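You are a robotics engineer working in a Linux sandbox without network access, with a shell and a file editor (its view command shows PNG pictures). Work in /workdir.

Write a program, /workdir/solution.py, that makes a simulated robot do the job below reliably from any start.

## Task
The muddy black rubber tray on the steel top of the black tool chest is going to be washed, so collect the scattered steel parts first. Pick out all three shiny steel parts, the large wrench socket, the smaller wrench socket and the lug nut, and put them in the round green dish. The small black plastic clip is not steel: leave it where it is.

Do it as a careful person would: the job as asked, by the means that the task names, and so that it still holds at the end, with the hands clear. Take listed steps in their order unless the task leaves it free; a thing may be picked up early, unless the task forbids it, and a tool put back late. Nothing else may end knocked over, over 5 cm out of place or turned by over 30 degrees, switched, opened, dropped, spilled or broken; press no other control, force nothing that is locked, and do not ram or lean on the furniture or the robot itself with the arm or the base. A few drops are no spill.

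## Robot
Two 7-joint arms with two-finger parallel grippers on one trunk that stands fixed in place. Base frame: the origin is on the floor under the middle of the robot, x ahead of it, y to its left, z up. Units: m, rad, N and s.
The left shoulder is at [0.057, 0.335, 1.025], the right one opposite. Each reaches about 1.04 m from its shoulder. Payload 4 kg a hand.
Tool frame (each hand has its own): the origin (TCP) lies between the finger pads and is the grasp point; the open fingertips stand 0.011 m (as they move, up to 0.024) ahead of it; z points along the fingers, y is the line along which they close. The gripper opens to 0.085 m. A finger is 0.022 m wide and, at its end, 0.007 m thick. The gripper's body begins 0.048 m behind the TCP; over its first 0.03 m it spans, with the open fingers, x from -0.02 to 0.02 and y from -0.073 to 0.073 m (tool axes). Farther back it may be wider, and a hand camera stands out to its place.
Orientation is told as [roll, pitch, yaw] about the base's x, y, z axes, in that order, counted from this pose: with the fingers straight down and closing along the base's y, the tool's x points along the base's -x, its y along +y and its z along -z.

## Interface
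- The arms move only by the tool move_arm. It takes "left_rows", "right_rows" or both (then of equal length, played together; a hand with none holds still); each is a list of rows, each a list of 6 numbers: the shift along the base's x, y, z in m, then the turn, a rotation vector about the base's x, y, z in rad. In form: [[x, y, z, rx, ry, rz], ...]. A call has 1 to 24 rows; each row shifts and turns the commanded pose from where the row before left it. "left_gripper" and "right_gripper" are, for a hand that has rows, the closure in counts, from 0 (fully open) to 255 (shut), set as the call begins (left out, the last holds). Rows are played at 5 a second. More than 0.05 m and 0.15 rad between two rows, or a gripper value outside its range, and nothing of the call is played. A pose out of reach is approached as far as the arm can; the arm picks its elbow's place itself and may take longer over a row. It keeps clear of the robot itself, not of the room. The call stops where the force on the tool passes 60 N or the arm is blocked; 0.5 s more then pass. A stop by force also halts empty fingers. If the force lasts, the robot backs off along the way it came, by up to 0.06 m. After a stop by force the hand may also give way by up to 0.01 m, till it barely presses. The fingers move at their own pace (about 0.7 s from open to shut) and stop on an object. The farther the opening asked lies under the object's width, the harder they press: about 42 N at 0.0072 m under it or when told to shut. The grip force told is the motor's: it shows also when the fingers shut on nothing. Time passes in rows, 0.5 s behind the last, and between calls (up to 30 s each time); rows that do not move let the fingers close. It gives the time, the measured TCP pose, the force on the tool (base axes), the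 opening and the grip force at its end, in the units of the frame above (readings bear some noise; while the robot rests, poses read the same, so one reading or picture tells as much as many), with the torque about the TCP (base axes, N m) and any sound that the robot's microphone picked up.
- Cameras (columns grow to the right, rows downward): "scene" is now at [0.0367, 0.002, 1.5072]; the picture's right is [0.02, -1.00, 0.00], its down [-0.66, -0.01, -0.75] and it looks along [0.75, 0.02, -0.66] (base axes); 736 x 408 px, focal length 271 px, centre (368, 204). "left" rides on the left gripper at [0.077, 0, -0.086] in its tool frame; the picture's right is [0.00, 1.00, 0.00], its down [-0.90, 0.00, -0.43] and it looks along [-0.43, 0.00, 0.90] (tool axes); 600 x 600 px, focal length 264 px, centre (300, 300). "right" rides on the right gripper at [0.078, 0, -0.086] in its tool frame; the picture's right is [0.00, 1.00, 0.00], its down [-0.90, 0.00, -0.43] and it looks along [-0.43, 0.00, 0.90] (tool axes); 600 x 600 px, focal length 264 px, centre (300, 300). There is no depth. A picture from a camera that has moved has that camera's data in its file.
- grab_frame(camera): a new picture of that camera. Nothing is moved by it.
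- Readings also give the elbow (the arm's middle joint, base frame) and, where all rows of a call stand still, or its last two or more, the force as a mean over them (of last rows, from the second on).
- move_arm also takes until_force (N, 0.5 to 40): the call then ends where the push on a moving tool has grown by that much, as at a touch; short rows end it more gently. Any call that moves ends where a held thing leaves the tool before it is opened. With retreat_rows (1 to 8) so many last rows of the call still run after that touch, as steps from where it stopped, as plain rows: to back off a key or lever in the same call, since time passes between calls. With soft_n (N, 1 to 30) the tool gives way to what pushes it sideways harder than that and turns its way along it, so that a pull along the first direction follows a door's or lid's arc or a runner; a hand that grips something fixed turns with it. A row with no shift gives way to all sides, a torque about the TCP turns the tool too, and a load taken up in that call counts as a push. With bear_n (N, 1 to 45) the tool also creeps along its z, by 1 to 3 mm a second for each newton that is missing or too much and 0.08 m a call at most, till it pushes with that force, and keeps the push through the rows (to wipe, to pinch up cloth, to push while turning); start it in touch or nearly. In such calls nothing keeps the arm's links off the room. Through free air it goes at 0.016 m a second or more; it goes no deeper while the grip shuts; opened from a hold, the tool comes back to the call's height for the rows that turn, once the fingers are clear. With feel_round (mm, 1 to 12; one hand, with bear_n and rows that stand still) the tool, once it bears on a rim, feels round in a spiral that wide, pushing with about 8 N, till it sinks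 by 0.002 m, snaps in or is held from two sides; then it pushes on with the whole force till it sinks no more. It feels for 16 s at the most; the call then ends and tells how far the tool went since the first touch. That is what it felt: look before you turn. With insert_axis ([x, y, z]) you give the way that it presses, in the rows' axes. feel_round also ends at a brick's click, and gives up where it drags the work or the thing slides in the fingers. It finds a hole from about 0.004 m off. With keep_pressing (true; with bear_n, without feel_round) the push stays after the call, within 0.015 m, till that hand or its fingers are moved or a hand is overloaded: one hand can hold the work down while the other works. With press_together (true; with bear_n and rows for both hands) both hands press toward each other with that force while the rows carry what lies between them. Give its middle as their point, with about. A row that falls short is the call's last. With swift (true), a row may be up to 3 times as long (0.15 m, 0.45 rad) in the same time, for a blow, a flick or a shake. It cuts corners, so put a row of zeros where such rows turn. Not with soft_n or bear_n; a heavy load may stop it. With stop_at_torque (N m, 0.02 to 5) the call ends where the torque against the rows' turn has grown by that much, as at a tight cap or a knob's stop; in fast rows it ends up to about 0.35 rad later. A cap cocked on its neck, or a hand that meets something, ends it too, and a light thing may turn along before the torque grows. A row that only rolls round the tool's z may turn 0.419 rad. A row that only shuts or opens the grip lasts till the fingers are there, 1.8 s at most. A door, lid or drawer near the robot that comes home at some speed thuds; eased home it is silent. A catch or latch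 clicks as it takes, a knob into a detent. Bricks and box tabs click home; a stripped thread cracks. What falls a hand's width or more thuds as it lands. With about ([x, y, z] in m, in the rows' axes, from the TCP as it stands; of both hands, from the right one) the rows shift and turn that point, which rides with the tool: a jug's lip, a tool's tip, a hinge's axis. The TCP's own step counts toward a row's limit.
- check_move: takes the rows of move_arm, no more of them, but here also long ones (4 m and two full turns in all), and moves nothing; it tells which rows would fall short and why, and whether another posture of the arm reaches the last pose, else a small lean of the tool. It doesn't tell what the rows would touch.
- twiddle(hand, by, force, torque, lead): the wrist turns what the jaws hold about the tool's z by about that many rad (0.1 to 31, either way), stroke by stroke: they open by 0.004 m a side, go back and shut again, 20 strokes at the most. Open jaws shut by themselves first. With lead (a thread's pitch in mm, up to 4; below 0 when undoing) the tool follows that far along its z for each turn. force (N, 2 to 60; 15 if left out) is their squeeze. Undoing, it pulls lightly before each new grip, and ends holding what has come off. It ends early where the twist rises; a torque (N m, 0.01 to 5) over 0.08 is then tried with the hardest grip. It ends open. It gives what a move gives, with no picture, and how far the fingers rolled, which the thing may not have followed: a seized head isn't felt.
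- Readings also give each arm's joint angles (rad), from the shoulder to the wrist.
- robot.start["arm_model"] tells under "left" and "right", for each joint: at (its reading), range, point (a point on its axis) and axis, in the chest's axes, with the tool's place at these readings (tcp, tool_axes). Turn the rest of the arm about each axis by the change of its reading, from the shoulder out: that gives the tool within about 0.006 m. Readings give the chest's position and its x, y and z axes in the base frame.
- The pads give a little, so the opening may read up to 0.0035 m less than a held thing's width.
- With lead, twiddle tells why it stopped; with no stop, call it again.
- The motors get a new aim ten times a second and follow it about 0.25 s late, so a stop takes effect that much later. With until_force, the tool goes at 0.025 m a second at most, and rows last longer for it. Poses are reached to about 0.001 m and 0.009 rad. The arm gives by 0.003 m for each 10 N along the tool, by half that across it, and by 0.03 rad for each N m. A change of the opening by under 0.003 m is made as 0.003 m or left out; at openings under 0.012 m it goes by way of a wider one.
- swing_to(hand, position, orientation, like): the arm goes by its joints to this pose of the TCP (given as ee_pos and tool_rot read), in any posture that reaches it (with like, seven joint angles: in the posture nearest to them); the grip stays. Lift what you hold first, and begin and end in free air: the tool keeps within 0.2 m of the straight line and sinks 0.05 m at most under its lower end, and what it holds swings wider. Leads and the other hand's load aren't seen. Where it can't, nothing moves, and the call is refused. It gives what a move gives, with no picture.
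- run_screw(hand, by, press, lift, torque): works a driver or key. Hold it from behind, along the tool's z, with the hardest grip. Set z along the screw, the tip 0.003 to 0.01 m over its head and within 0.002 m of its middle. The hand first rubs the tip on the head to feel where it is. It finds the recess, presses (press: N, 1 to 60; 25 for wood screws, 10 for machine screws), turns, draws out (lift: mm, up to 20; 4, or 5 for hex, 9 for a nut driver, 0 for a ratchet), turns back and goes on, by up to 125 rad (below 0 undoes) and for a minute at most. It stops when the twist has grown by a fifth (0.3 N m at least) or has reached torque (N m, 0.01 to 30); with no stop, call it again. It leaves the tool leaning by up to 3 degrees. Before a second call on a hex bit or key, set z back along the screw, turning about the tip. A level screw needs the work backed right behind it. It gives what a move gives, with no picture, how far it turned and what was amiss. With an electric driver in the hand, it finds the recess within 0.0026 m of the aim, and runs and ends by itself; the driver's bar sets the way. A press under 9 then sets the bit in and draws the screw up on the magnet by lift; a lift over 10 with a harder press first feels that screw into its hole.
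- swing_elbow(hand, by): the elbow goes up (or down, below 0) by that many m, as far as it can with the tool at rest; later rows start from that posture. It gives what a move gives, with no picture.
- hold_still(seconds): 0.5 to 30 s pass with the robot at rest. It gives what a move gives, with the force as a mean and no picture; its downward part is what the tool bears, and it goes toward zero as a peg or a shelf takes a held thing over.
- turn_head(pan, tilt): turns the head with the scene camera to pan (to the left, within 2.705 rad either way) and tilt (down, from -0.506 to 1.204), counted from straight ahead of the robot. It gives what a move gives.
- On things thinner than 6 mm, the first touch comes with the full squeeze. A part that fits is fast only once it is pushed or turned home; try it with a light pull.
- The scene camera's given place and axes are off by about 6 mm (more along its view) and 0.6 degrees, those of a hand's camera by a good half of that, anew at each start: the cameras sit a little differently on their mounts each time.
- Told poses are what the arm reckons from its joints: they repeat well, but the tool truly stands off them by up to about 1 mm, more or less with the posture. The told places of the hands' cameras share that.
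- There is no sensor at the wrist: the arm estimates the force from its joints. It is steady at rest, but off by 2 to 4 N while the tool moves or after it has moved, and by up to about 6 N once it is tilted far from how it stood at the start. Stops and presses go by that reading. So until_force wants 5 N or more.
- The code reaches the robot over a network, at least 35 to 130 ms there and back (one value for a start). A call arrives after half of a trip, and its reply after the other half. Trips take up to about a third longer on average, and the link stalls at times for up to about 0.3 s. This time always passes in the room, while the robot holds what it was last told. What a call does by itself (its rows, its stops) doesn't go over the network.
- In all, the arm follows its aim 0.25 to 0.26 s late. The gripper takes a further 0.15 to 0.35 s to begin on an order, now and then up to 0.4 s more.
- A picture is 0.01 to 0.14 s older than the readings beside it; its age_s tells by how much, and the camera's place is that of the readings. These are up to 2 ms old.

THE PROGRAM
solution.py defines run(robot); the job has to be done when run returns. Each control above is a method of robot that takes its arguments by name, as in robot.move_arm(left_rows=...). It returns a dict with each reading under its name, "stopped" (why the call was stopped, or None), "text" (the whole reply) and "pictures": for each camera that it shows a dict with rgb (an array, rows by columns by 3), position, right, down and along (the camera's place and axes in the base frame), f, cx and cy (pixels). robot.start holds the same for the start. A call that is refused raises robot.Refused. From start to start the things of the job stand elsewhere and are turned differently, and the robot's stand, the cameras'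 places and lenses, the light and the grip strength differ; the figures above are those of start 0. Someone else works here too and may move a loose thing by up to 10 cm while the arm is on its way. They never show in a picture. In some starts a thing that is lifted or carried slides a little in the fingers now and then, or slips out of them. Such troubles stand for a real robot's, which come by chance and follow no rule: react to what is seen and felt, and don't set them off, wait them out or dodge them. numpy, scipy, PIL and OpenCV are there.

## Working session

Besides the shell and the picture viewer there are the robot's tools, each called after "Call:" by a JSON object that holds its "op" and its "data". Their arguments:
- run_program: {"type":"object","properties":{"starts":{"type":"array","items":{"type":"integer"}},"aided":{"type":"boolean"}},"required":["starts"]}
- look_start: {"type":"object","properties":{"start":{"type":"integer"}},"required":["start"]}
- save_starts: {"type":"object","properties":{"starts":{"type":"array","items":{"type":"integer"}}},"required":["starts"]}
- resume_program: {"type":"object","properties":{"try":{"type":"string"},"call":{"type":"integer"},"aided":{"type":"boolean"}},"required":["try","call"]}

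Start 0 reads:
time: 0.0
left_ee_pos: [0.306, 0.5787, 1.2379]
left_tool_rot: [0.0, 0.0, 0.0]
left_contact_force: [0.0, 0.0, 0.0]
left_ft_torque: [0.0, 0.0, 0.0]
left_gripper_width: 0.0853
left_grip_force: 0.1
left_joint angles: [-0.572, 0.124, 0.278, 1.11, -0.035, 1.913, -2.307]
left_elbow: [0.1021, 0.3638, 1.4421]
right_ee_pos: [0.3461, -0.1477, 1.2376]
right_tool_rot: [0.0, 0.0, 0.0]
right_contact_force: [0.0, 0.0, 0.0]
right_ft_torque: [0.0, 0.0, 0.0]
right_gripper_width: 0.0853
right_grip_force: 0.0
right_joint angles: [0.515, 0.103, -0.058, 1.131, 0.007, 1.908, 2.571]
right_elbow: [0.1, -0.314, 1.443]
chest position: [0.0001, 0.0001, 1.025]
chest axes: [[1.0, -0.0002, 0.0], [0.0002, 1.0, 0.0], [0.0, 0.0, 1.0]]
head pan, tilt: [0.021, 0.716]
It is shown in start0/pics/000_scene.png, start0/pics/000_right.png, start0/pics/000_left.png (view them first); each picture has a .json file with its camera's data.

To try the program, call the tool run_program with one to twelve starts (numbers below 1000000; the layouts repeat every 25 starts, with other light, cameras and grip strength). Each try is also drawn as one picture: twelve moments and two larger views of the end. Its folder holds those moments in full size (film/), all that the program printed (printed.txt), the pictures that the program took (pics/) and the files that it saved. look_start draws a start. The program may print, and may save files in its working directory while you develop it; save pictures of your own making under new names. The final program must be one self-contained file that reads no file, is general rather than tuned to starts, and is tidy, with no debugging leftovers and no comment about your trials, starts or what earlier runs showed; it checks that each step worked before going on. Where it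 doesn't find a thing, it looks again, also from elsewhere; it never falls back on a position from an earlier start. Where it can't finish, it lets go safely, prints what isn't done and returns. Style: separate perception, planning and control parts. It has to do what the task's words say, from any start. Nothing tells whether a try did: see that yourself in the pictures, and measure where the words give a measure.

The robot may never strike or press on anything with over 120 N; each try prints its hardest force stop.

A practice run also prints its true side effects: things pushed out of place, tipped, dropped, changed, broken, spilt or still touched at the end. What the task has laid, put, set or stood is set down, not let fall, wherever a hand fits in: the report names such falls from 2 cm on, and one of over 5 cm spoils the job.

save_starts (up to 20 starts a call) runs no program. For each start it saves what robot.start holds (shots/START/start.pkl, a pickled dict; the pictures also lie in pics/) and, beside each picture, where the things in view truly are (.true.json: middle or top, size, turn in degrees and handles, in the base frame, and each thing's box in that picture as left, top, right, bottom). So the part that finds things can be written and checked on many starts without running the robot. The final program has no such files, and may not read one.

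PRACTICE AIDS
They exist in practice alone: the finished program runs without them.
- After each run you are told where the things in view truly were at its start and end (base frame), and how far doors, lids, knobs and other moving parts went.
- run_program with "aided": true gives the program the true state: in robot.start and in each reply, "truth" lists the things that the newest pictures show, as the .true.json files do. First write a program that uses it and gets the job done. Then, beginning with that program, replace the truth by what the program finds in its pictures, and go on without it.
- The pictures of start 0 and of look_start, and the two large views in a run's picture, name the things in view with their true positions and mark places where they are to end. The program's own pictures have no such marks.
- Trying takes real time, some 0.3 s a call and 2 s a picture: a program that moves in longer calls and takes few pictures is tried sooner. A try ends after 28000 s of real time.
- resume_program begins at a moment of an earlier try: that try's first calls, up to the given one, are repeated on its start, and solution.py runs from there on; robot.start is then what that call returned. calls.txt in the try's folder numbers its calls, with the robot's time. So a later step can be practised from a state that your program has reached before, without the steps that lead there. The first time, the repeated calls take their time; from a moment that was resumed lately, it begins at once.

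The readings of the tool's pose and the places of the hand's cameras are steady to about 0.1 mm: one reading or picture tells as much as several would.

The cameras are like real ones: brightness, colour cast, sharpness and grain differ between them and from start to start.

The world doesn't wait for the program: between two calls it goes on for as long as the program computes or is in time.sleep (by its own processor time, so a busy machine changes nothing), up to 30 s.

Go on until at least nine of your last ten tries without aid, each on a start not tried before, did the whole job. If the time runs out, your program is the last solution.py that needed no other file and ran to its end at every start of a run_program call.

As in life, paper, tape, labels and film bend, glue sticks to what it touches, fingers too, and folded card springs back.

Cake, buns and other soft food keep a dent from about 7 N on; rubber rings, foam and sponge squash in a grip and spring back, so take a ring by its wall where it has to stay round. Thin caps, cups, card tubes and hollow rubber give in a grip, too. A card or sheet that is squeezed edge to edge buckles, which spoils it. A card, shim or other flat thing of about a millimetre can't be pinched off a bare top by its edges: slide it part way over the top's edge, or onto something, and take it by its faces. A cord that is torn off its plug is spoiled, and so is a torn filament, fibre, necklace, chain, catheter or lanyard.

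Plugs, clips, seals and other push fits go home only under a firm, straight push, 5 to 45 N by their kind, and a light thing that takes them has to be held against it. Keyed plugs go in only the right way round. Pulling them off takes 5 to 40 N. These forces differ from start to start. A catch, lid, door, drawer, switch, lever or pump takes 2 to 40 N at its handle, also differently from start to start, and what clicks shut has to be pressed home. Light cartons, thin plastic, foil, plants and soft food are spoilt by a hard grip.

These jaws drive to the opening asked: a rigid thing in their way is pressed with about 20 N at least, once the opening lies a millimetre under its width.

```bash
cd /workdir; ls -laR . | head -50; cat start0/pics/*.json
```

```text
.:
total 16
drwxr-xr-x  4 agent agent 4096 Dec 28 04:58 .
drwxr-xr-x 22 root  root  4096 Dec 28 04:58 ..
drwxr-xr-x  2 agent agent 4096 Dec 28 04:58 pics
drwxr-xr-x  3 agent agent 4096 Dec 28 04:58 start0

./pics:
total 8
drwxr-xr-x 2 agent agent 4096 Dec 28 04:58 .
drwxr-xr-x 4 agent agent 4096 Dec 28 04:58 ..

./start0:
total 12
drwxr-xr-x 3 agent agent 4096 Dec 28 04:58 .
drwxr-xr-x 4 agent agent 4096 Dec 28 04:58 ..
drwxr-xr-x 2 agent agent 4096 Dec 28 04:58 pics

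./start0/pics:
total 1716
drwxr-xr-x 2 agent agent   4096 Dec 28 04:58 .
drwxr-xr-x 3 agent agent   4096 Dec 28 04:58 ..
-rw-r--r-- 1 agent agent    189 Jan  1  1970 000_left.json
-rw-r--r-- 1 agent agent 666443 Jan  1  1970 000_left.png
-rw-r--r-- 1 agent agent    196 Jan  1  1970 000_right.json
-rw-r--r-- 1 agent agent 494554 Jan  1  1970 000_right.png
-rw-r--r-- 1 agent agent    197 Jan  1  1970 000_scene.json
-rw-r--r-- 1 agent agent 570702 Jan  1  1970 000_scene.png
{"position": [0.229, 0.5794, 1.3234], "right": [0.0005, 1.0, 0.0008], "down": [0.9028, -0.0008, 0.43], "along": [0.43, 0.0006, -0.9028], "f": 263.5, "cx": 300.0, "cy": 300.0, "age_s": 0.03}{"position": [0.2684, -0.1481, 1.3233], "right": [0.0004, 1.0, 0.0011], "down": [0.9027, -0.0009, 0.4303], "along": [0.4303, 0.0008, -0.9027], "f": 263.5, "cx": 300.0, "cy": 300.0, "age_s": 0.031}{"position": [0.0367, 0.002, 1.5072], "right": [0.0211, -0.9998, 0.0], "down": [-0.6562, -0.0139, -0.7545], "along": [0.7543, 0.0159, -0.6563], "f": 271.4, "cx": 368.0, "cy": 204.0, "age_s": 0.041}
```

View /workdir/start0/pics/000_scene.png

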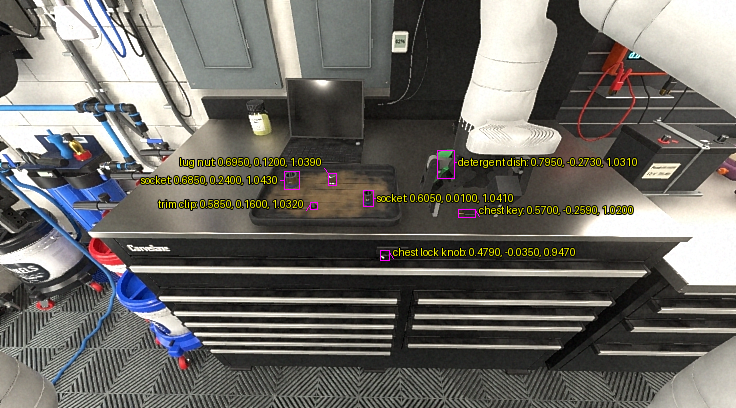

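View /workdir/start0/pics/000_right.png

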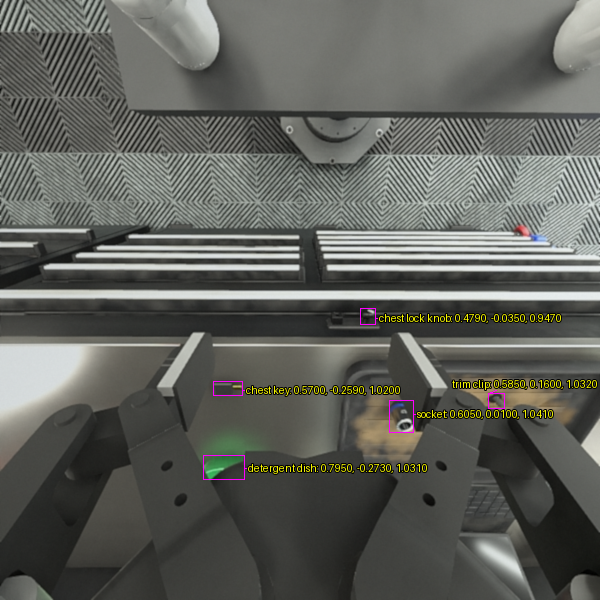

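View /workdir/start0/pics/000_left.png

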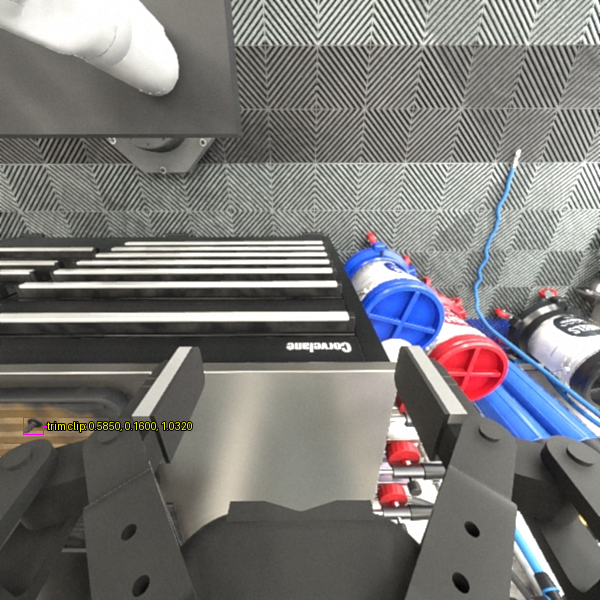

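Call:
{"op": "save_starts", "data": {"starts": [0,1,2,3,4,5,6,7,8,9,10,11]}}

```text
shots/0: start.pkl, pics/000_scene.true.json, pics/000_right.true.json, pics/000_left.true.json
shots/1: start.pkl, pics/000_scene.true.json, pics/000_right.true.json, pics/000_left.true.json
shots/2: start.pkl, pics/000_scene.true.json, pics/000_right.true.json, pics/000_left.true.json
shots/3: start.pkl, pics/000_scene.true.json, pics/000_right.true.json, pics/000_left.true.json
shots/4: start.pkl, pics/000_scene.true.json, pics/000_right.true.json, pics/000_left.true.json
shots/5: start.pkl, pics/000_scene.true.json, pics/000_right.true.json, pics/000_left.true.json
shots/6: start.pkl, pics/000_scene.true.json, pics/000_right.true.json, pics/000_left.true.json
shots/7: start.pkl, pics/000_scene.true.json, pics/000_right.true.json, pics/000_left.true.json
shots/8: start.pkl, pics/000_scene.true.json, pics/000_right.true.json, pics/000_left.true.json
shots/9: start.pkl, pics/000_scene.true.json, pics/000_right.true.json, pics/000_left.true.json
shots/10: start.pkl, pics/000_scene.true.json, pics/000_right.true.json, pics/000_left.true.json
shots/11: start.pkl, pics/000_scene.true.json, pics/000_right.true.json, pics/000_left.true.json
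```

```bash
cd /workdir; ls -R shots/0; cat shots/0/pics/000_scene.true.json; python -c "
import pickle
d=pickle.load(open('shots/0/start.pkl','rb'))
for k,v in d.items():
    if k=='pictures':
        for c,p in v.items(): print(c,{a:(b if a!='rgb' else b.shape) for a,b in p.items()})
    else: print(k,repr(v))
"; nproc; free -g; python -V; pip list 2>/dev/null
```

```text
shots/0:
pics
start.pkl

shots/0/pics:
000_left.json
000_left.png
000_left.true.json
000_right.json
000_right.png
000_right.true.json
000_scene.json
000_scene.png
000_scene.true.json
{"time_s": 0.0, "things": [{"name": "socket", "centre": [0.685, 0.24, 1.043], "size": [0.037, 0.037, 0.04], "yaw": -90.0, "tilt": 0, "foot_top_z": [1.023, 1.063], "box": [284, 171, 299, 189]}, {"name": "detergent dish", "centre": [0.795, -0.273, 1.031], "size": [0.136, 0.129, 0.031], "yaw": 137.0, "tilt": 0, "foot_top_z": [1.016, 1.047], "box": [437, 150, 454, 178]}, {"name": "socket", "centre": [0.605, 0.01, 1.041], "size": [0.027, 0.027, 0.037], "yaw": -90.0, "tilt": 0, "foot_top_z": [1.023, 1.06], "box": [363, 190, 373, 206]}, {"name": "lug nut", "centre": [0.695, 0.12, 1.039], "size": [0.022, 0.019, 0.032], "yaw": -90.0, "tilt": 0, "foot_top_z": [1.023, 1.055], "box": [328, 173, 336, 185]}, {"name": "chest key", "centre": [0.57, -0.259, 1.02], "size": [0.008, 0.024, 0.043], "yaw": -90.0, "tilt": 90, "foot_top_z": [1.016, 1.024], "box": [458, 209, 475, 217]}, {"name": "chest lock knob", "centre": [0.479, -0.035, 0.947], "handles": [[0.476, -0.035, 0.947]], "moves": "turns", "axis": [1.0, 0.0, 0.0], "pivot": [0.494, -0.035, 0.947], "now": 0.0, "shut_open": [0.0, 90.0], "box": [380, 250, 389, 260]}, {"name": "trim clip", "centre": [0.585, 0.16, 1.032], "size": [0.022, 0.022, 0.019], "yaw": -90.0, "tilt": 0, "foot_top_z":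 [1.023, 1.042], "box": [310, 202, 317, 209]}]}stopped None
text 'time: 0.0\nleft_ee_pos: [0.306, 0.5787, 1.2379]\nleft_tool_rot: [0.0, 0.0, 0.0]\nleft_contact_force: [0.0, 0.0, 0.0]\nleft_ft_torque: [0.0, 0.0, 0.0]\nleft_gripper_width: 0.0853\nleft_grip_force: 0.1\nleft_joint angles: [-0.572, 0.124, 0.278, 1.11, -0.035, 1.913, -2.307]\nleft_elbow: [0.1021, 0.3638, 1.4421]\nright_ee_pos: [0.3461, -0.1477, 1.2376]\nright_tool_rot: [0.0, 0.0, 0.0]\nright_contact_force: [0.0, 0.0, 0.0]\nright_ft_torque: [0.0, 0.0, 0.0]\nright_gripper_width: 0.0853\nright_grip_force: 0.0\nright_joint angles: [0.515, 0.103, -0.058, 1.131, 0.007, 1.908, 2.571]\nright_elbow: [0.1, -0.314, 1.443]\nchest position: [0.0001, 0.0001, 1.025]\nchest axes: [[1.0, -0.0002, 0.0], [0.0002, 1.0, 0.0], [0.0, 0.0, 1.0]]\nhead pan, tilt: [0.021, 0.716]'
time 0.0
left_ee_pos [0.306, 0.5787, 1.2379]
left_tool_rot [0.0, 0.0, 0.0]
left_contact_force [0.0, 0.0, 0.0]
left_ft_torque [0.0, 0.0, 0.0]
left_gripper_width 0.0853
left_grip_force 0.1
left_joint angles [-0.572, 0.124, 0.278, 1.11, -0.035, 1.913, -2.307]
left_elbow [0.1021, 0.3638, 1.4421]
right_ee_pos [0.3461, -0.1477, 1.2376]
right_tool_rot [0.0, 0.0, 0.0]
right_contact_force [0.0, 0.0, 0.0]
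right_ft_torque [0.0, 0.0, 0.0]
right_gripper_width 0.0853
right_grip_force 0.0
right_joint angles [0.515, 0.103, -0.058, 1.131, 0.007, 1.908, 2.571]
right_elbow [0.1, -0.314, 1.443]
chest position [0.0001, 0.0001, 1.025]
chest axes [[1.0, -0.0002, 0.0], [0.0002, 1.0, 0.0], [0.0, 0.0, 1.0]]
head pan, tilt [0.021, 0.716]
scene {'position': array([0.0367, 0.002 , 1.5072]), 'right': array([ 0.0211, -0.9998,  0.    ]), 'down': array([-0.6562, -0.0139, -0.7545]), 'along': array([ 0.7543,  0.0159, -0.6563]), 'f': 271.4, 'cx': 368.0, 'cy': 204.0, 'age_s': 0.041, 'rgb': (408, 736, 3)}
right {'position': array([ 0.2684, -0.1481,  1.3233]), 'right': array([4.0e-04, 1.0e+00, 1.1e-03]), 'down': array([ 9.027e-01, -9.000e-04,  4.303e-01]), 'along': array([ 4.303e-01,  8.000e-04, -9.027e-01]), 'f': 263.5, 'cx': 300.0, 'cy': 300.0, 'age_s': 0.031, 'rgb': (600, 600, 3)}
left {'position': array([0.229 , 0.5794, 1.3234]), 'right': array([5.e-04, 1.e+00, 8.e-04]), 'down': array([ 9.028e-01, -8.000e-04,  4.300e-01]), 'along': array([ 4.300e-01,  6.000e-04, -9.028e-01]), 'f': 263.5, 'cx': 300.0, 'cy': 300.0, 'age_s': 0.03, 'rgb': (600, 600, 3)}
arm_model {'left': {'at': [-0.57194, 0.12357, 0.27681, 1.1102, -0.0356, 1.91253, -2.30663], 'range': [[-3.05433, 3.05433], [-2.19911, 2.19911], [-3.05433, 3.05433], [0.03491, 2.53073], [-3.05433, 3.05433], [-2.04204, 2.04204], [-3.05433, 3.05433]], 'point': [[0.06, 0.33, -0.1284], [0.0571, 0.3345, 0.0], [0.0755, 0.3539, 0.2088], [0.102, 0.3638, 0.4173], [0.2387, 0.5051, 0.4869], [0.3058, 0.579, 0.5224], [0.3059, 0.5788, 0.3549]], 'axis': [[0.0, 0.0, -1.0], [-0.5413, 0.8408, 0.0], [0.1037, 0.0668, 0.9924], [-0.7488, 0.662, 0.0337], [0.6326, 0.6984, 0.3348], [-0.7412, 0.6713, 0.0001], [-0.0004, -0.0002, -1.0]], 'slides': [False, False, False, False, False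, False, False], 'tcp': [0.3058, 0.5788, 0.2129], 'tool_axes': [[-1.0, 0.0001, 0.0004], [0.0001, 1.0, -0.0002], [-0.0004, -0.0002, -1.0]]}, 'right': {'at': [0.5147, 0.10332, -0.05847, 1.13115, 0.00646, 1.90747, 2.5707], 'range': [[-3.05433, 3.05433], [-2.19911, 2.19911], [-3.05433, 3.05433], [0.03491, 2.53073], [-3.05433, 3.05433], [-2.04204, 2.04204], [-3.05433, 3.05433]], 'point': [[0.06, -0.33, -0.1284], [0.0626, -0.3347, 0.0], [0.0847, -0.3296, 0.2093], [0.1001, -0.3135, 0.4186], [0.2622, -0.2019, 0.4874], [0.3462, -0.1477, 0.5224], [0.3461, -0.1476, 0.355]], 'axis': [[0.0, 0.0, 1.0], [-0.4923, 0.8704, 0.0], [-0.0897, -0.0507, -0.9947], [-0.542, 0.8404, 0.006], [-0.7943, -0.5099, -0.3303], [-0.5402, 0.8415, -0.0001], [0.0001, 0.0001, 1.0]], 'slides': [False, False, False, False, False, False, False], 'tcp': [0.3461, -0.1476, 0.2129], 'tool_axes': [[-1.0, 0.0002, 0.0001], [0.0002, 1.0, -0.0001], [-0.0001, -0.0001, -1.0]]}}
2
               total        used        free      shared  buff/cache   available
Mem:               3           0           3           0           0           3
Swap:              0           0           0
Python 3.13.15
```

```bash
cd /workdir; python -c "
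import json,pickle,numpy as np
for s in range(12):
    print('start',s)
    d=pickle.load(open(f'shots/{s}/start.pkl','rb'))
    print('  ',d['left_ee_pos'],d['right_ee_pos'],d['head pan, tilt'],d['chest position'],d['pictures']['scene']['position'],d['pictures']['scene']['f'],d['pictures']['left']['f'])
    seen=set()
    for c in ['scene','left','right']:
      for t in json.load(open(f'shots/{s}/pics/000_{c}.true.json'))['things']:
        k=(t['name'],tuple(t['centre']))
        if k in seen: continue
        seen.add(k)
        print('    ',c,t['name'],t['centre'],t.get('size'),t.get('yaw'),t.get('tilt'),t.get('foot_top_z'))
"
python -c "
import cv2,scipy,numpy;print(cv2.__version__,scipy.__version__,numpy.__version__)
from PIL import Image
W=Image.new('RGB',(736*2,408*3))
for k in (0,1):
  for i in range(6):
    W.paste(Image.open(f'shots/{k*6+i}/pics/000_scene.png'),((i%2)*736,(i//2)*408))
  W.save(f'm{k}.png')
"
```

```text
start 0
   [0.306, 0.5787, 1.2379] [0.3461, -0.1477, 1.2376] [0.021, 0.716] [0.0001, 0.0001, 1.025] [0.0367 0.002  1.5072] 271.4 263.5
     scene socket [0.685, 0.24, 1.043] [0.037, 0.037, 0.04] -90.0 0 [1.023, 1.063]
     scene detergent dish [0.795, -0.273, 1.031] [0.136, 0.129, 0.031] 137.0 0 [1.016, 1.047]
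     scene socket [0.605, 0.01, 1.041] [0.027, 0.027, 0.037] -90.0 0 [1.023, 1.06]
     scene lug nut [0.695, 0.12, 1.039] [0.022, 0.019, 0.032] -90.0 0 [1.023, 1.055]
     scene chest key [0.57, -0.259, 1.02] [0.008, 0.024, 0.043] -90.0 90 [1.016, 1.024]
     scene chest lock knob [0.479, -0.035, 0.947] None None None None
     scene trim clip [0.585, 0.16, 1.032] [0.022, 0.022, 0.019] -90.0 0 [1.023, 1.042]
start 1
   [0.2945, 0.5902, 1.2375] [0.3529, -0.1312, 1.2377] [0.14, 0.445] [0.0002, -0.0001, 1.0246] [0.0403 0.0135 1.5361] 326.3 263.5
     scene socket [0.713, 0.29, 1.043] [0.037, 0.037, 0.04] -90.0 0 [1.023, 1.063]
     scene detergent dish [0.812, -0.278, 1.031] [0.136, 0.129, 0.031] -138.0 0 [1.016, 1.047]
     scene socket [0.633, 0.06, 1.041] [0.027, 0.027, 0.037] -90.0 0 [1.023, 1.06]
     scene lug nut [0.723, 0.17, 1.039] [0.022, 0.019, 0.032] -90.0 0 [1.023, 1.055]
     scene chest key [0.52, -0.209, 1.02] [0.008, 0.024, 0.043] -90.0 90 [1.016, 1.024]
     scene chest lock knob [0.429, 0.015, 0.947] None None None None
start 2
   [0.3438, 0.5346, 1.2375] [0.3162, -0.2034, 1.2375] [-0.316, 0.618] [-0.0001, 0.0, 1.0248] [ 0.0321 -0.0287  1.5197] 317.2 263.5
     scene socket [0.665, 0.114, 1.043] [0.037, 0.037, 0.04] -90.0 0 [1.023, 1.063]
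     scene detergent dish [0.719, -0.34, 1.031] [0.136, 0.129, 0.031] 2.0 0 [1.016, 1.047]
     scene socket [0.585, -0.116, 1.041] [0.027, 0.027, 0.037] -90.0 0 [1.023, 1.06]
     scene lug nut [0.675, -0.006, 1.039] [0.022, 0.019, 0.032] -90.0 0 [1.023, 1.055]
     scene chest key [0.52, -0.308, 1.02] [0.008, 0.024, 0.043] -90.0 90 [1.016, 1.024]
     scene chest lock knob [0.429, -0.085, 0.947] None None None None
     scene trim clip [0.565, 0.034, 1.032] [0.022, 0.022, 0.019] -90.0 0 [1.023, 1.042]
     scene molded floor liner [0.625, -0.006, 1.03] [0.4, 0.26, 0.028] -90.0 0 [1.016, 1.044]
start 3
   [0.298, 0.587, 1.2373] [0.3608, -0.1068, 1.2371] [-0.157, 0.667] [-0.0001, -0.0001, 1.0246] [ 0.0337 -0.0141  1.5152] 261.8 263.5
     scene socket [0.615, 0.303, 1.043] [0.037, 0.037, 0.04] -90.0 0 [1.023, 1.063]
     scene detergent dish [0.563, -0.395, 1.031] [0.136, 0.129, 0.031] 156.0 0 [1.016, 1.047]
     scene socket [0.535, 0.073, 1.041] [0.027, 0.027, 0.037] -90.0 0 [1.023, 1.06]
     scene lug nut [0.625, 0.183, 1.039] [0.022, 0.019, 0.032] -90.0 0 [1.023, 1.055]
     scene chest key [0.47, -0.259, 1.02] [0.008, 0.024, 0.043] -90.0 90 [1.016, 1.024]
     scene chest lock knob [0.379, -0.035, 0.947] None None None None
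     scene trim clip [0.515, 0.223, 1.032] [0.022, 0.022, 0.019] -90.0 0 [1.023, 1.042]
     scene molded floor liner [0.575, 0.183, 1.03] [0.4, 0.26, 0.028] -90.0 0 [1.016, 1.044]
     scene foam cannon head [0.55, 0.829, 0.966] [0.185, 0.072, 0.088] -90.0 0 [0.922, 1.011]
start 4
   [0.3546, 0.1259, 1.2379] [0.3435, -0.1531, 1.237] [-0.265, 0.497] [-0.0001, -0.0, 1.0249] [ 0.0368 -0.0253  1.5311] 288.7 263.5
     scene socket [0.612, 0.19, 1.043] [0.037, 0.037, 0.04] -90.0 0 [1.023, 1.063]
     scene detergent dish [0.777, -0.375, 1.031] [0.136, 0.129, 0.031] 140.0 0 [1.016, 1.047]
     scene socket [0.532, -0.04, 1.041] [0.027, 0.027, 0.037] -90.0 0 [1.023, 1.06]
     scene lug nut [0.622, 0.07, 1.039] [0.022, 0.019, 0.032] -90.0 0 [1.023, 1.055]
     scene trim clip [0.512, 0.11, 1.032] [0.022, 0.022, 0.019] -90.0 0 [1.023, 1.042]
     scene chest lock knob [0.429, -0.085, 0.947] None None None None
     scene molded floor liner [0.572, 0.07, 1.03] [0.4, 0.26, 0.028] -90.0 0 [1.016, 1.044]
     scene chest key [0.52, -0.309, 1.02] [0.008, 0.024, 0.043] -90.0 90 [1.016, 1.024]
start 5
   [0.2994, 0.5844, 1.2382] [0.361, -0.1061, 1.2376] [0.086, 0.73] [0.0002, 0.0, 1.0248] [0.0318 0.0075 1.5096] 261.1 263.5
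     scene socket [0.674, 0.24, 1.043] [0.037, 0.037, 0.04] -90.0 0 [1.023, 1.063]
     scene detergent dish [0.753, -0.201, 1.031] [0.136, 0.129, 0.031] 127.0 0 [1.016, 1.047]
     scene socket [0.594, 0.01, 1.041] [0.027, 0.027, 0.037] -90.0 0 [1.023, 1.06]
     scene lug nut [0.684, 0.12, 1.039] [0.022, 0.019, 0.032] -90.0 0 [1.023, 1.055]
     scene chest key [0.47, -0.259, 1.02] [0.008, 0.024, 0.043] -90.0 90 [1.016, 1.024]
     scene chest lock knob [0.379, -0.035, 0.947] None None None None
     scene trim clip [0.574, 0.16, 1.032] [0.022, 0.022, 0.019] -90.0 0 [1.023, 1.042]
     scene molded floor liner [0.634, 0.12, 1.03] [0.4, 0.26, 0.028] -90.0 0 [1.016, 1.044]
     scene foam cannon head [0.55, 0.829, 0.966] [0.185, 0.072, 0.088] -90.0 0 [0.922, 1.011]
start 6
   [0.3331, 0.5491, 1.2381] [0.316, -0.2047, 1.2378] [-0.361, 0.431] [-0.0001, -0.0001, 1.0248] [ 0.0352 -0.0345  1.5375] 261.2 263.5
     scene socket [0.665, 0.157, 1.043] [0.037, 0.037, 0.04] -90.0 0 [1.023, 1.063]
     scene detergent dish [0.734, -0.332, 1.031] [0.136, 0.129, 0.031] -43.0 0 [1.016, 1.047]
     scene socket [0.585, -0.073, 1.041] [0.027, 0.027, 0.037] -90.0 0 [1.023, 1.06]
     scene lug nut [0.675, 0.037, 1.039] [0.022, 0.019, 0.032] -90.0 0 [1.023, 1.055]
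     scene chest key [0.52, -0.309, 1.02] [0.008, 0.024, 0.043] -90.0 90 [1.016, 1.024]
     scene chest lock knob [0.429, -0.085, 0.947] None None None None
     scene trim clip [0.565, 0.077, 1.032] [0.022, 0.022, 0.019] -90.0 0 [1.023, 1.042]
     scene molded floor liner [0.625, 0.037, 1.03] [0.4, 0.26, 0.028] -90.0 0 [1.016, 1.044]
start 7
   [0.3199, 0.5643, 1.2378] [0.3432, -0.1543, 1.2377] [-0.012, 0.412] [-0.0001, -0.0, 1.0247] [ 4.1900e-02 -1.2000e-03  1.5393e+00] 245.2 263.5
     scene socket [0.665, 0.222, 1.043] [0.037, 0.037, 0.04] -90.0 0 [1.023, 1.063]
     scene detergent dish [0.715, -0.369, 1.031] [0.136, 0.129, 0.031] 179.0 0 [1.016, 1.047]
     scene socket [0.585, -0.008, 1.041] [0.027, 0.027, 0.037] -90.0 0 [1.023, 1.06]
     scene lug nut [0.675, 0.102, 1.039] [0.022, 0.019, 0.032] -90.0 0 [1.023, 1.055]
     scene chest lock knob [0.429, -0.085, 0.947] None None None None
     scene chest key [0.52, -0.309, 1.02] [0.008, 0.024, 0.043] -90.0 90 [1.016, 1.024]
     scene trim clip [0.565, 0.142, 1.032] [0.022, 0.022, 0.019] -90.0 0 [1.023, 1.042]
     scene molded floor liner [0.625, 0.102, 1.03] [0.4, 0.26, 0.028] -90.0 0 [1.016, 1.044]
start 8
   [0.338, 0.1645, 1.238] [0.3482, -0.1425, 1.2375] [0.035, 0.517] [0.0002, -0.0, 1.0249] [0.0396 0.0033 1.5292] 294.6 263.5
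     scene socket [0.786, 0.24, 1.043] [0.037, 0.037, 0.04] -90.0 0 [1.023, 1.063]
     scene detergent dish [0.783, -0.307, 1.031] [0.136, 0.129, 0.031] -123.0 0 [1.016, 1.047]
     scene socket [0.706, 0.01, 1.041] [0.027, 0.027, 0.037] -90.0 0 [1.023, 1.06]
     scene lug nut [0.796, 0.12, 1.039] [0.022, 0.019, 0.032] -90.0 0 [1.023, 1.055]
     scene chest key [0.57, -0.259, 1.02] [0.008, 0.024, 0.043] -90.0 90 [1.016, 1.024]
     scene chest lock knob [0.479, -0.035, 0.947] None None None None
     scene trim clip [0.686, 0.16, 1.032] [0.022, 0.022, 0.019] -90.0 0 [1.023, 1.042]
start 9
   [0.3616, 0.1043, 1.2372] [0.3467, -0.1455, 1.2377] [-0.286, 0.559] [0.0001, -0.0001, 1.0247] [ 0.0347 -0.0267  1.5252] 284.1 263.5
     scene socket [0.615, 0.152, 1.043] [0.037, 0.037, 0.04] -90.0 0 [1.023, 1.063]
     scene detergent dish [0.619, -0.295, 1.031] [0.136, 0.129, 0.031] -55.0 0 [1.016, 1.047]
     scene socket [0.535, -0.078, 1.041] [0.027, 0.027, 0.037] -90.0 0 [1.023, 1.06]
     scene lug nut [0.625, 0.032, 1.039] [0.022, 0.019, 0.032] -90.0 0 [1.023, 1.055]
     scene trim clip [0.515, 0.072, 1.032] [0.022, 0.022, 0.019] -90.0 0 [1.023, 1.042]
     scene chest lock knob [0.379, -0.085, 0.947] None None None None
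     scene chest key [0.47, -0.309, 1.02] [0.008, 0.024, 0.043] -90.0 90 [1.016, 1.024]
     scene molded floor liner [0.575, 0.032, 1.03] [0.4, 0.26, 0.028] -90.0 0 [1.016, 1.044]
start 10
   [0.3308, 0.5519, 1.2378] [0.3369, -0.1688, 1.238] [-0.367, 0.723] [-0.0, -0.0002, 1.0248] [ 0.0265 -0.0317  1.5101] 281.1 263.5
     scene socket [0.615, 0.19, 1.043] [0.037, 0.037, 0.04] -90.0 0 [1.023, 1.063]
     scene detergent dish [0.645, -0.381, 1.031] [0.136, 0.129, 0.031] 58.0 0 [1.016, 1.047]
     scene socket [0.535, -0.04, 1.041] [0.027, 0.027, 0.037] -90.0 0 [1.023, 1.06]
     scene lug nut [0.625, 0.07, 1.039] [0.022, 0.019, 0.032] -90.0 0 [1.023, 1.055]
     scene chest key [0.47, -0.259, 1.02] [0.008, 0.024, 0.043] -90.0 90 [1.016, 1.024]
     scene chest lock knob [0.379, -0.035, 0.947] None None None None
     scene trim clip [0.515, 0.11, 1.032] [0.022, 0.022, 0.019] -90.0 0 [1.023, 1.042]
     scene molded floor liner [0.575, 0.07, 1.03] [0.4, 0.26, 0.028] -90.0 0 [1.016, 1.044]
start 11
   [0.299, 0.5858, 1.2378] [0.344, -0.152, 1.2374] [0.206, 0.724] [-0.0002, 0.0001, 1.0246] [0.0305 0.018  1.51  ] 330.4 263.5
     scene socket [0.665, 0.235, 1.043] [0.037, 0.037, 0.04] -90.0 0 [1.023, 1.063]
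     scene detergent dish [0.791, -0.175, 1.031] [0.136, 0.129, 0.031] -172.0 0 [1.016, 1.047]
     scene socket [0.585, 0.005, 1.041] [0.027, 0.027, 0.037] -90.0 0 [1.023, 1.06]
     scene lug nut [0.675, 0.115, 1.039] [0.022, 0.019, 0.032] -90.0 0 [1.023, 1.055]
     scene chest lock knob [0.429, -0.085, 0.947] None None None None
     scene chest key [0.52, -0.309, 1.02] [0.008, 0.024, 0.043] -90.0 90 [1.016, 1.024]
     scene trim clip [0.565, 0.155, 1.032] [0.022, 0.022, 0.019] -90.0 0 [1.023, 1.042]
     scene molded floor liner [0.625, 0.115, 1.03] [0.4, 0.26, 0.028] -90.0 0 [1.016, 1.044]
4.12.0 1.16.1 2.3.5
```

View /workdir/m0.png

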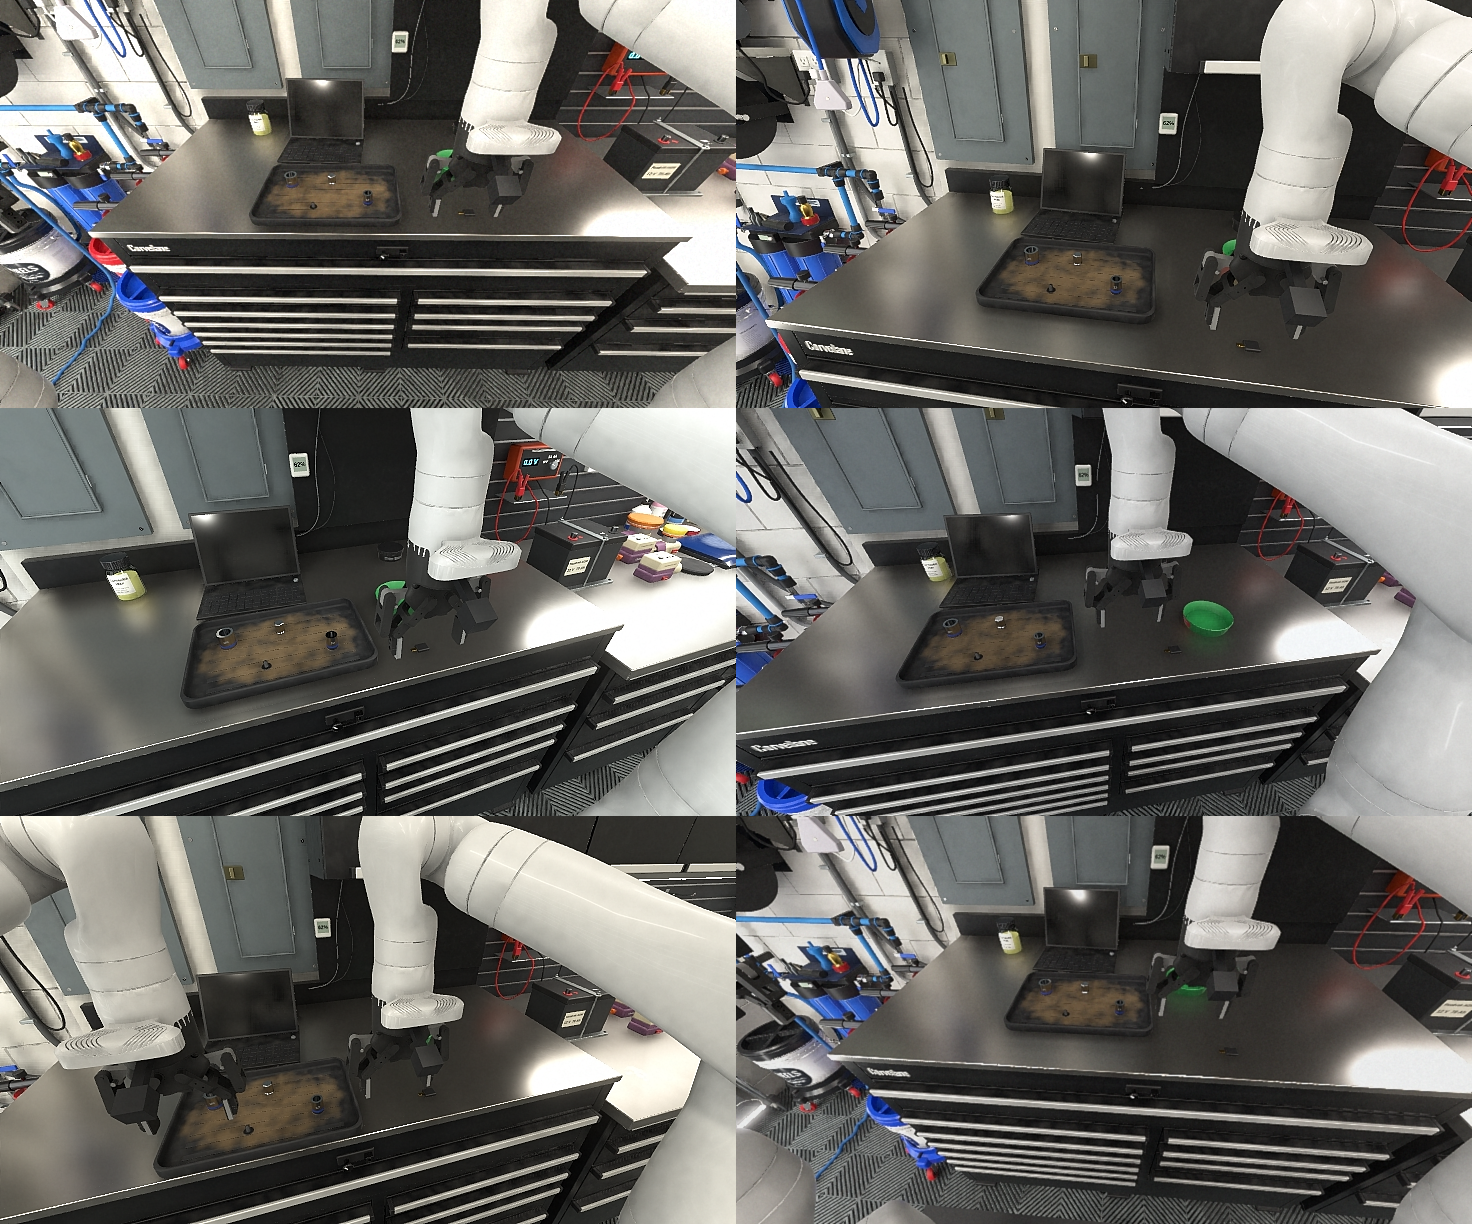

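View /workdir/m1.png

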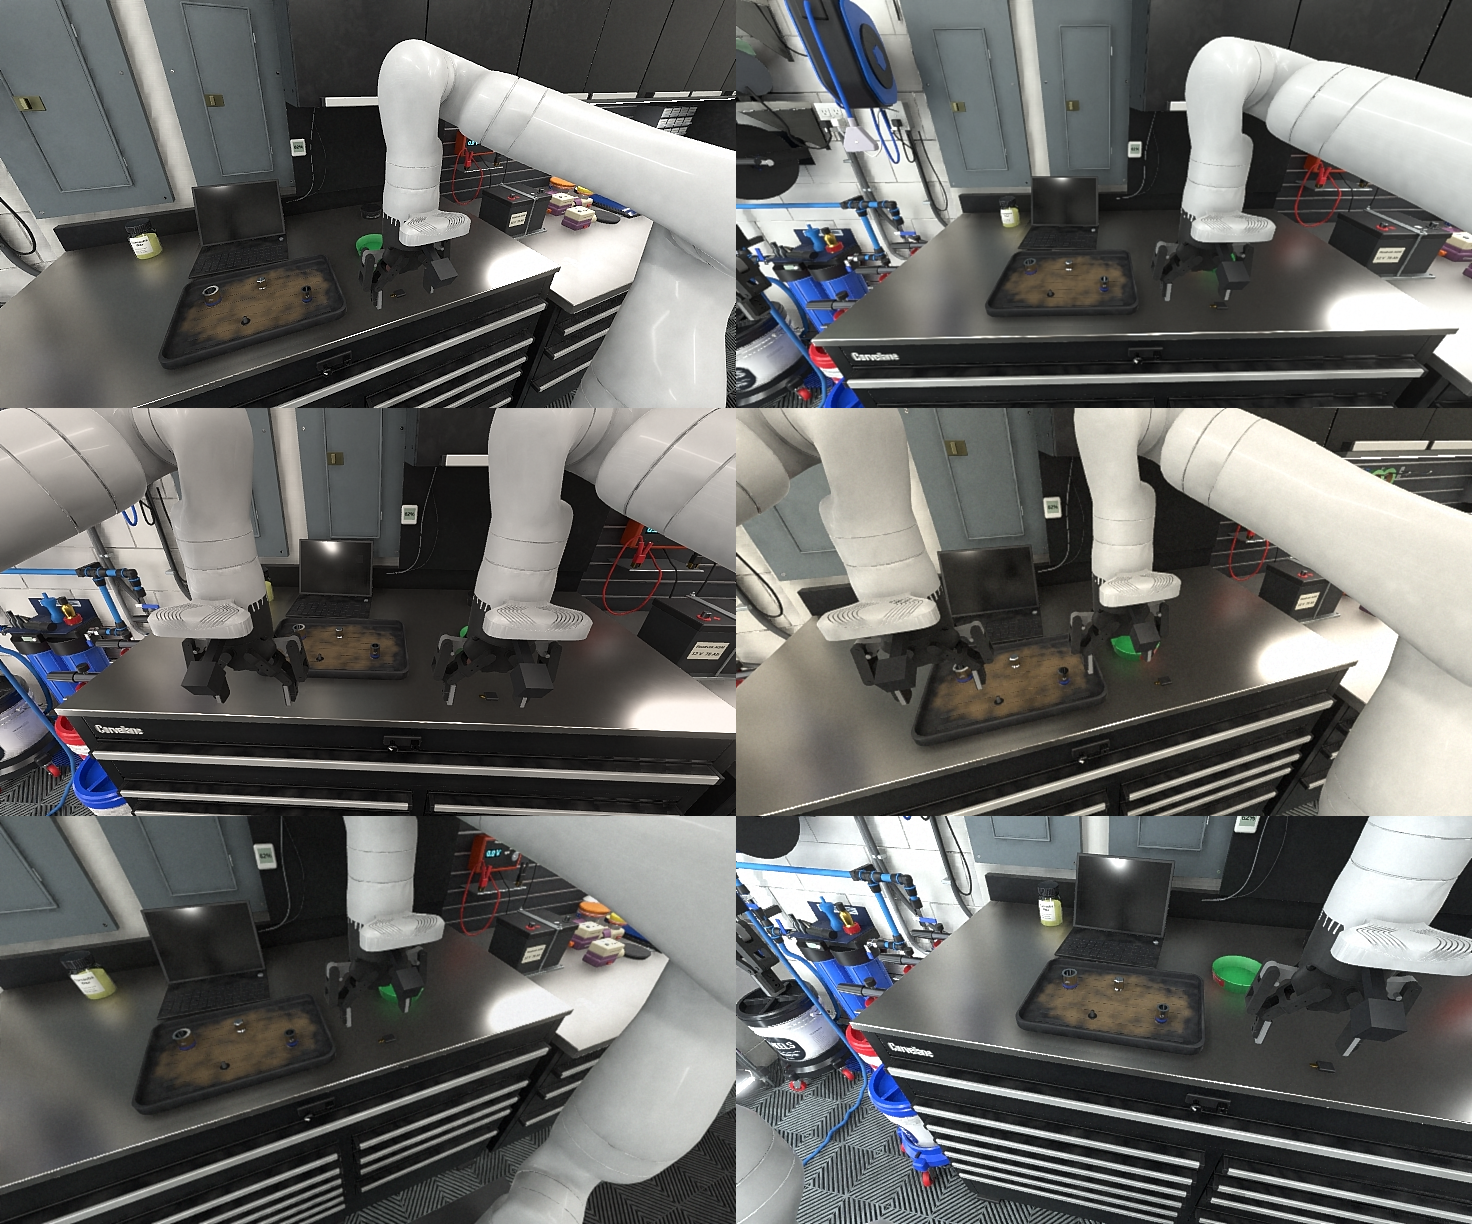

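```bash
cd /workdir; cat > solution.py <<'EOF'
import numpy as np, pickle
from scipy.spatial.transform import Rotation as Rot

def run(robot):
    st = {'r': robot.start}
    log = []
    def goto(hand, p, rpy=(0,0,0), grip=None):
        r = st['r']
        cur = np.array(r[hand+'_ee_pos']); R0 = Rot.from_euler('xyz', r[hand+'_tool_rot'])
        d = np.array(p)-cur; w = (Rot.from_euler('xyz', rpy)*R0.inv()).as_rotvec()
        n = int(max(1, np.ceil(np.linalg.norm(d)/0.04), np.ceil(np.linalg.norm(w)/0.12)))
        kw = {hand+'_rows': [list(d/n)+list(w/n)]*n}
        if grip is not None: kw[hand+'_gripper'] = grip
        r = robot.move_arm(**kw); st['r'] = r
        print(r['text']); print(list(r.keys()), list(r.get('pictures', {}).keys()))
        return r
    def snap(cam):
        r = robot.grab_frame(camera=cam)
        print('snap', list(r.keys()), r['text'])
        log.append((cam, r['pictures'][cam], r.get('truth')))
    print(robot.start['truth'])
    T = robot.start['truth']
    things = T if isinstance(T, list) else T['things']
    nut = [t for t in things if t['name']=='lug nut'][0]['centre']
    dish = [t for t in things if t['name']=='detergent dish'][0]['centre']
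    goto('right', [0.35,-0.55,1.24])
    st['r'] = robot.turn_head(pan=0.0, tilt=0.65)
    print(st['r']['text'], st['r'].get('pictures',{}).keys())
    snap('scene')
    goto('right', [nut[0]-0.05, nut[1], 1.22]); snap('right')
    goto('right', [nut[0]+0.03, nut[1], 1.15]); snap('right')
    goto('right', [nut[0], nut[1], 1.10]); snap('right')
    goto('right', [nut[0], nut[1]+0.12, 1.10]); snap('right')
    goto('right', [nut[0]-0.09, nut[1]-0.11, 1.10]); snap('right')
    goto('right', [dish[0], dish[1], 1.15]); snap('right')
    goto('right', [dish[0], dish[1], 1.09]); snap('right')
    pickle.dump(log, open('log.pkl','wb'))
EOF
```

```text
(no output)
```

Call:
{"op": "run_program", "data": {"starts": [0], "aided": true}}

```text
start 0: the program ran to its end; ended at 18 s after 17 calls; force stops 0; side effects: none; picture: runs/002_start0/film.png
truly, at the start (base frame, m): socket middle [0.685, 0.24, 1.043], turned -90.0 degrees; detergent dish middle [0.795, -0.273, 1.031], turned 137.0 degrees; socket middle [0.605, 0.01, 1.041], turned -90.0 degrees; lug nut middle [0.695, 0.12, 1.039], turned -90.0 degrees; chest key middle [0.57, -0.259, 1.02], turned -90.0 degrees; chest lock knob middle [0.479, -0.035, 0.947], turned to 0.0 degrees (shut 0.0, open 90.0); trim clip middle [0.585, 0.16, 1.032], turned -90.0 degrees
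truly, at the end (base frame, m): socket middle [0.685, 0.24, 1.043], turned -90.0 degrees; detergent dish middle [0.795, -0.273, 1.031], turned 137.0 degrees; socket middle [0.605, 0.01, 1.041], turned -90.0 degrees; lug nut middle [0.695, 0.12, 1.039], turned -90.0 degrees; molded floor liner middle [0.645, 0.12, 1.03], turned -90.0 degrees; chest lock knob middle [0.479, -0.035, 0.947], turned to 0.0 degrees (shut 0.0, open 90.0); trim clip middle [0.585, 0.16, 1.032], turned -90.0 degrees; chest key middle [0.57, -0.259, 1.02], turned -90.0 degrees; wide top chest drawer middle [0.702, -0.038, 0.816], slid to 0.0 (shut 0.0, open 0.464); tablet with keyboard middle [0.923, 0.177, 1.02], turned -93.0 degrees
truly, parts that move: chest lock knob turns from 0 (shut) to 90 (open) degrees: 0 at the start, 0 to 0 on the way, 0 at the end; wide top chest drawer slides from 0 (shut) to 464 (open) mm: 0 at the start, 0 to 0 on the way, 0 at the end
: [0.3561, -0.176, 1.281]
right hand out of reach, approached as far as the arm can: row 1 (row 1: joint 6 at its end (1 is at the shoulder); short by 0.022 m and 0.0 rad)
right joints allow a turn about the tool's z of: [5.76, -0.349]
chest position: [0.0001, 0.0001, 1.025]
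chest axes: [[1.0, 0.0, 0.0], [0.0, 1.0, 0.0], [0.0, 0.0, 1.0]]
head pan, tilt: [-0.002, 0.649]
['stopped', 'text', 'time', 'left_ee_pos', 'left_tool_rot', 'left_contact_force', 'left_ft_torque', 'left_gripper_width', 'left_grip_force', 'left_joint angles', 'left_elbow', 'right_ee_pos', 'right_tool_rot', 'right_contact_force', 'right_ft_torque', 'right_gripper_width', 'right_grip_force', 'right_joint angles', 'right_elbow', 'right hand out of reach, approached as far as the arm can', "right joints allow a turn about the tool's z of", 'chest position', 'chest axes', 'head pan, tilt', 'truth', 'pictures'] []
snap ['stopped', 'text', 'taken', 'truth', 'pictures'] taken
time: 17.7
left_ee_pos: [0.3061, 0.5787, 1.2379]
left_tool_rot: [0.0, 0.0, 0.0]
left_contact_force: [-1.0, 1.4, 0.1]
left_ft_torque: [-0.21, -0.1, 0.02]
left_gripper_width: 0.0853
left_grip_force: 0.1
left_joint angles: [-0.571, 0.124, 0.278, 1.11, -0.035, 1.913, -2.307]
left_elbow: [0.1021, 0.3638, 1.4421]
right_ee_pos: [0.6119, -0.0541, 1.1231]
right_tool_rot: [0.012, -0.023, -0.004]
right_contact_force: [0.5, 0.6, -0.2]
right_ft_torque: [-0.06, 0.15, 0.08]
right_gripper_width: 0.0853
right_grip_force: 0.2
right_joint angles: [0.454, 0.922, -0.105, 0.143, 0.096, 2.053, 2.667]
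right_elbow: [0.3629, -0.1882, 1.2801]
right hand out of reach, approached as far as the arm can: row 1 (row 1: joint 6 at its end (1 is at the shoulder); short by 0.013 m and 0.0 rad)
right joints allow a turn about the tool's z of: [5.76, -0.349]
chest position: [0.0001, 0.0001, 1.025]
chest axes: [[1.0, 0.0, 0.0], [0.0, 1.0, 0.0], [0.0, 0.0, 1.0]]
head pan, tilt: [-0.002, 0.649]
['stopped', 'text', 'time', 'left_ee_pos', 'left_tool_rot', 'left_contact_force', 'left_ft_torque', 'left_gripper_width', 'left_grip_force', 'left_joint angles', 'left_elbow', 'right_ee_pos', 'right_tool_rot', 'right_contact_force', 'right_ft_torque', 'right_gripper_width', 'right_grip_force', 'right_joint angles', 'right_elbow', 'right hand out of reach, approached as far as the arm can', "right joints allow a turn about the tool's z of", 'chest position', 'chest axes', 'head pan, tilt', 'truth', 'pictures'] []
snap ['stopped', 'text', 'taken', 'truth', 'pictures'] taken
```

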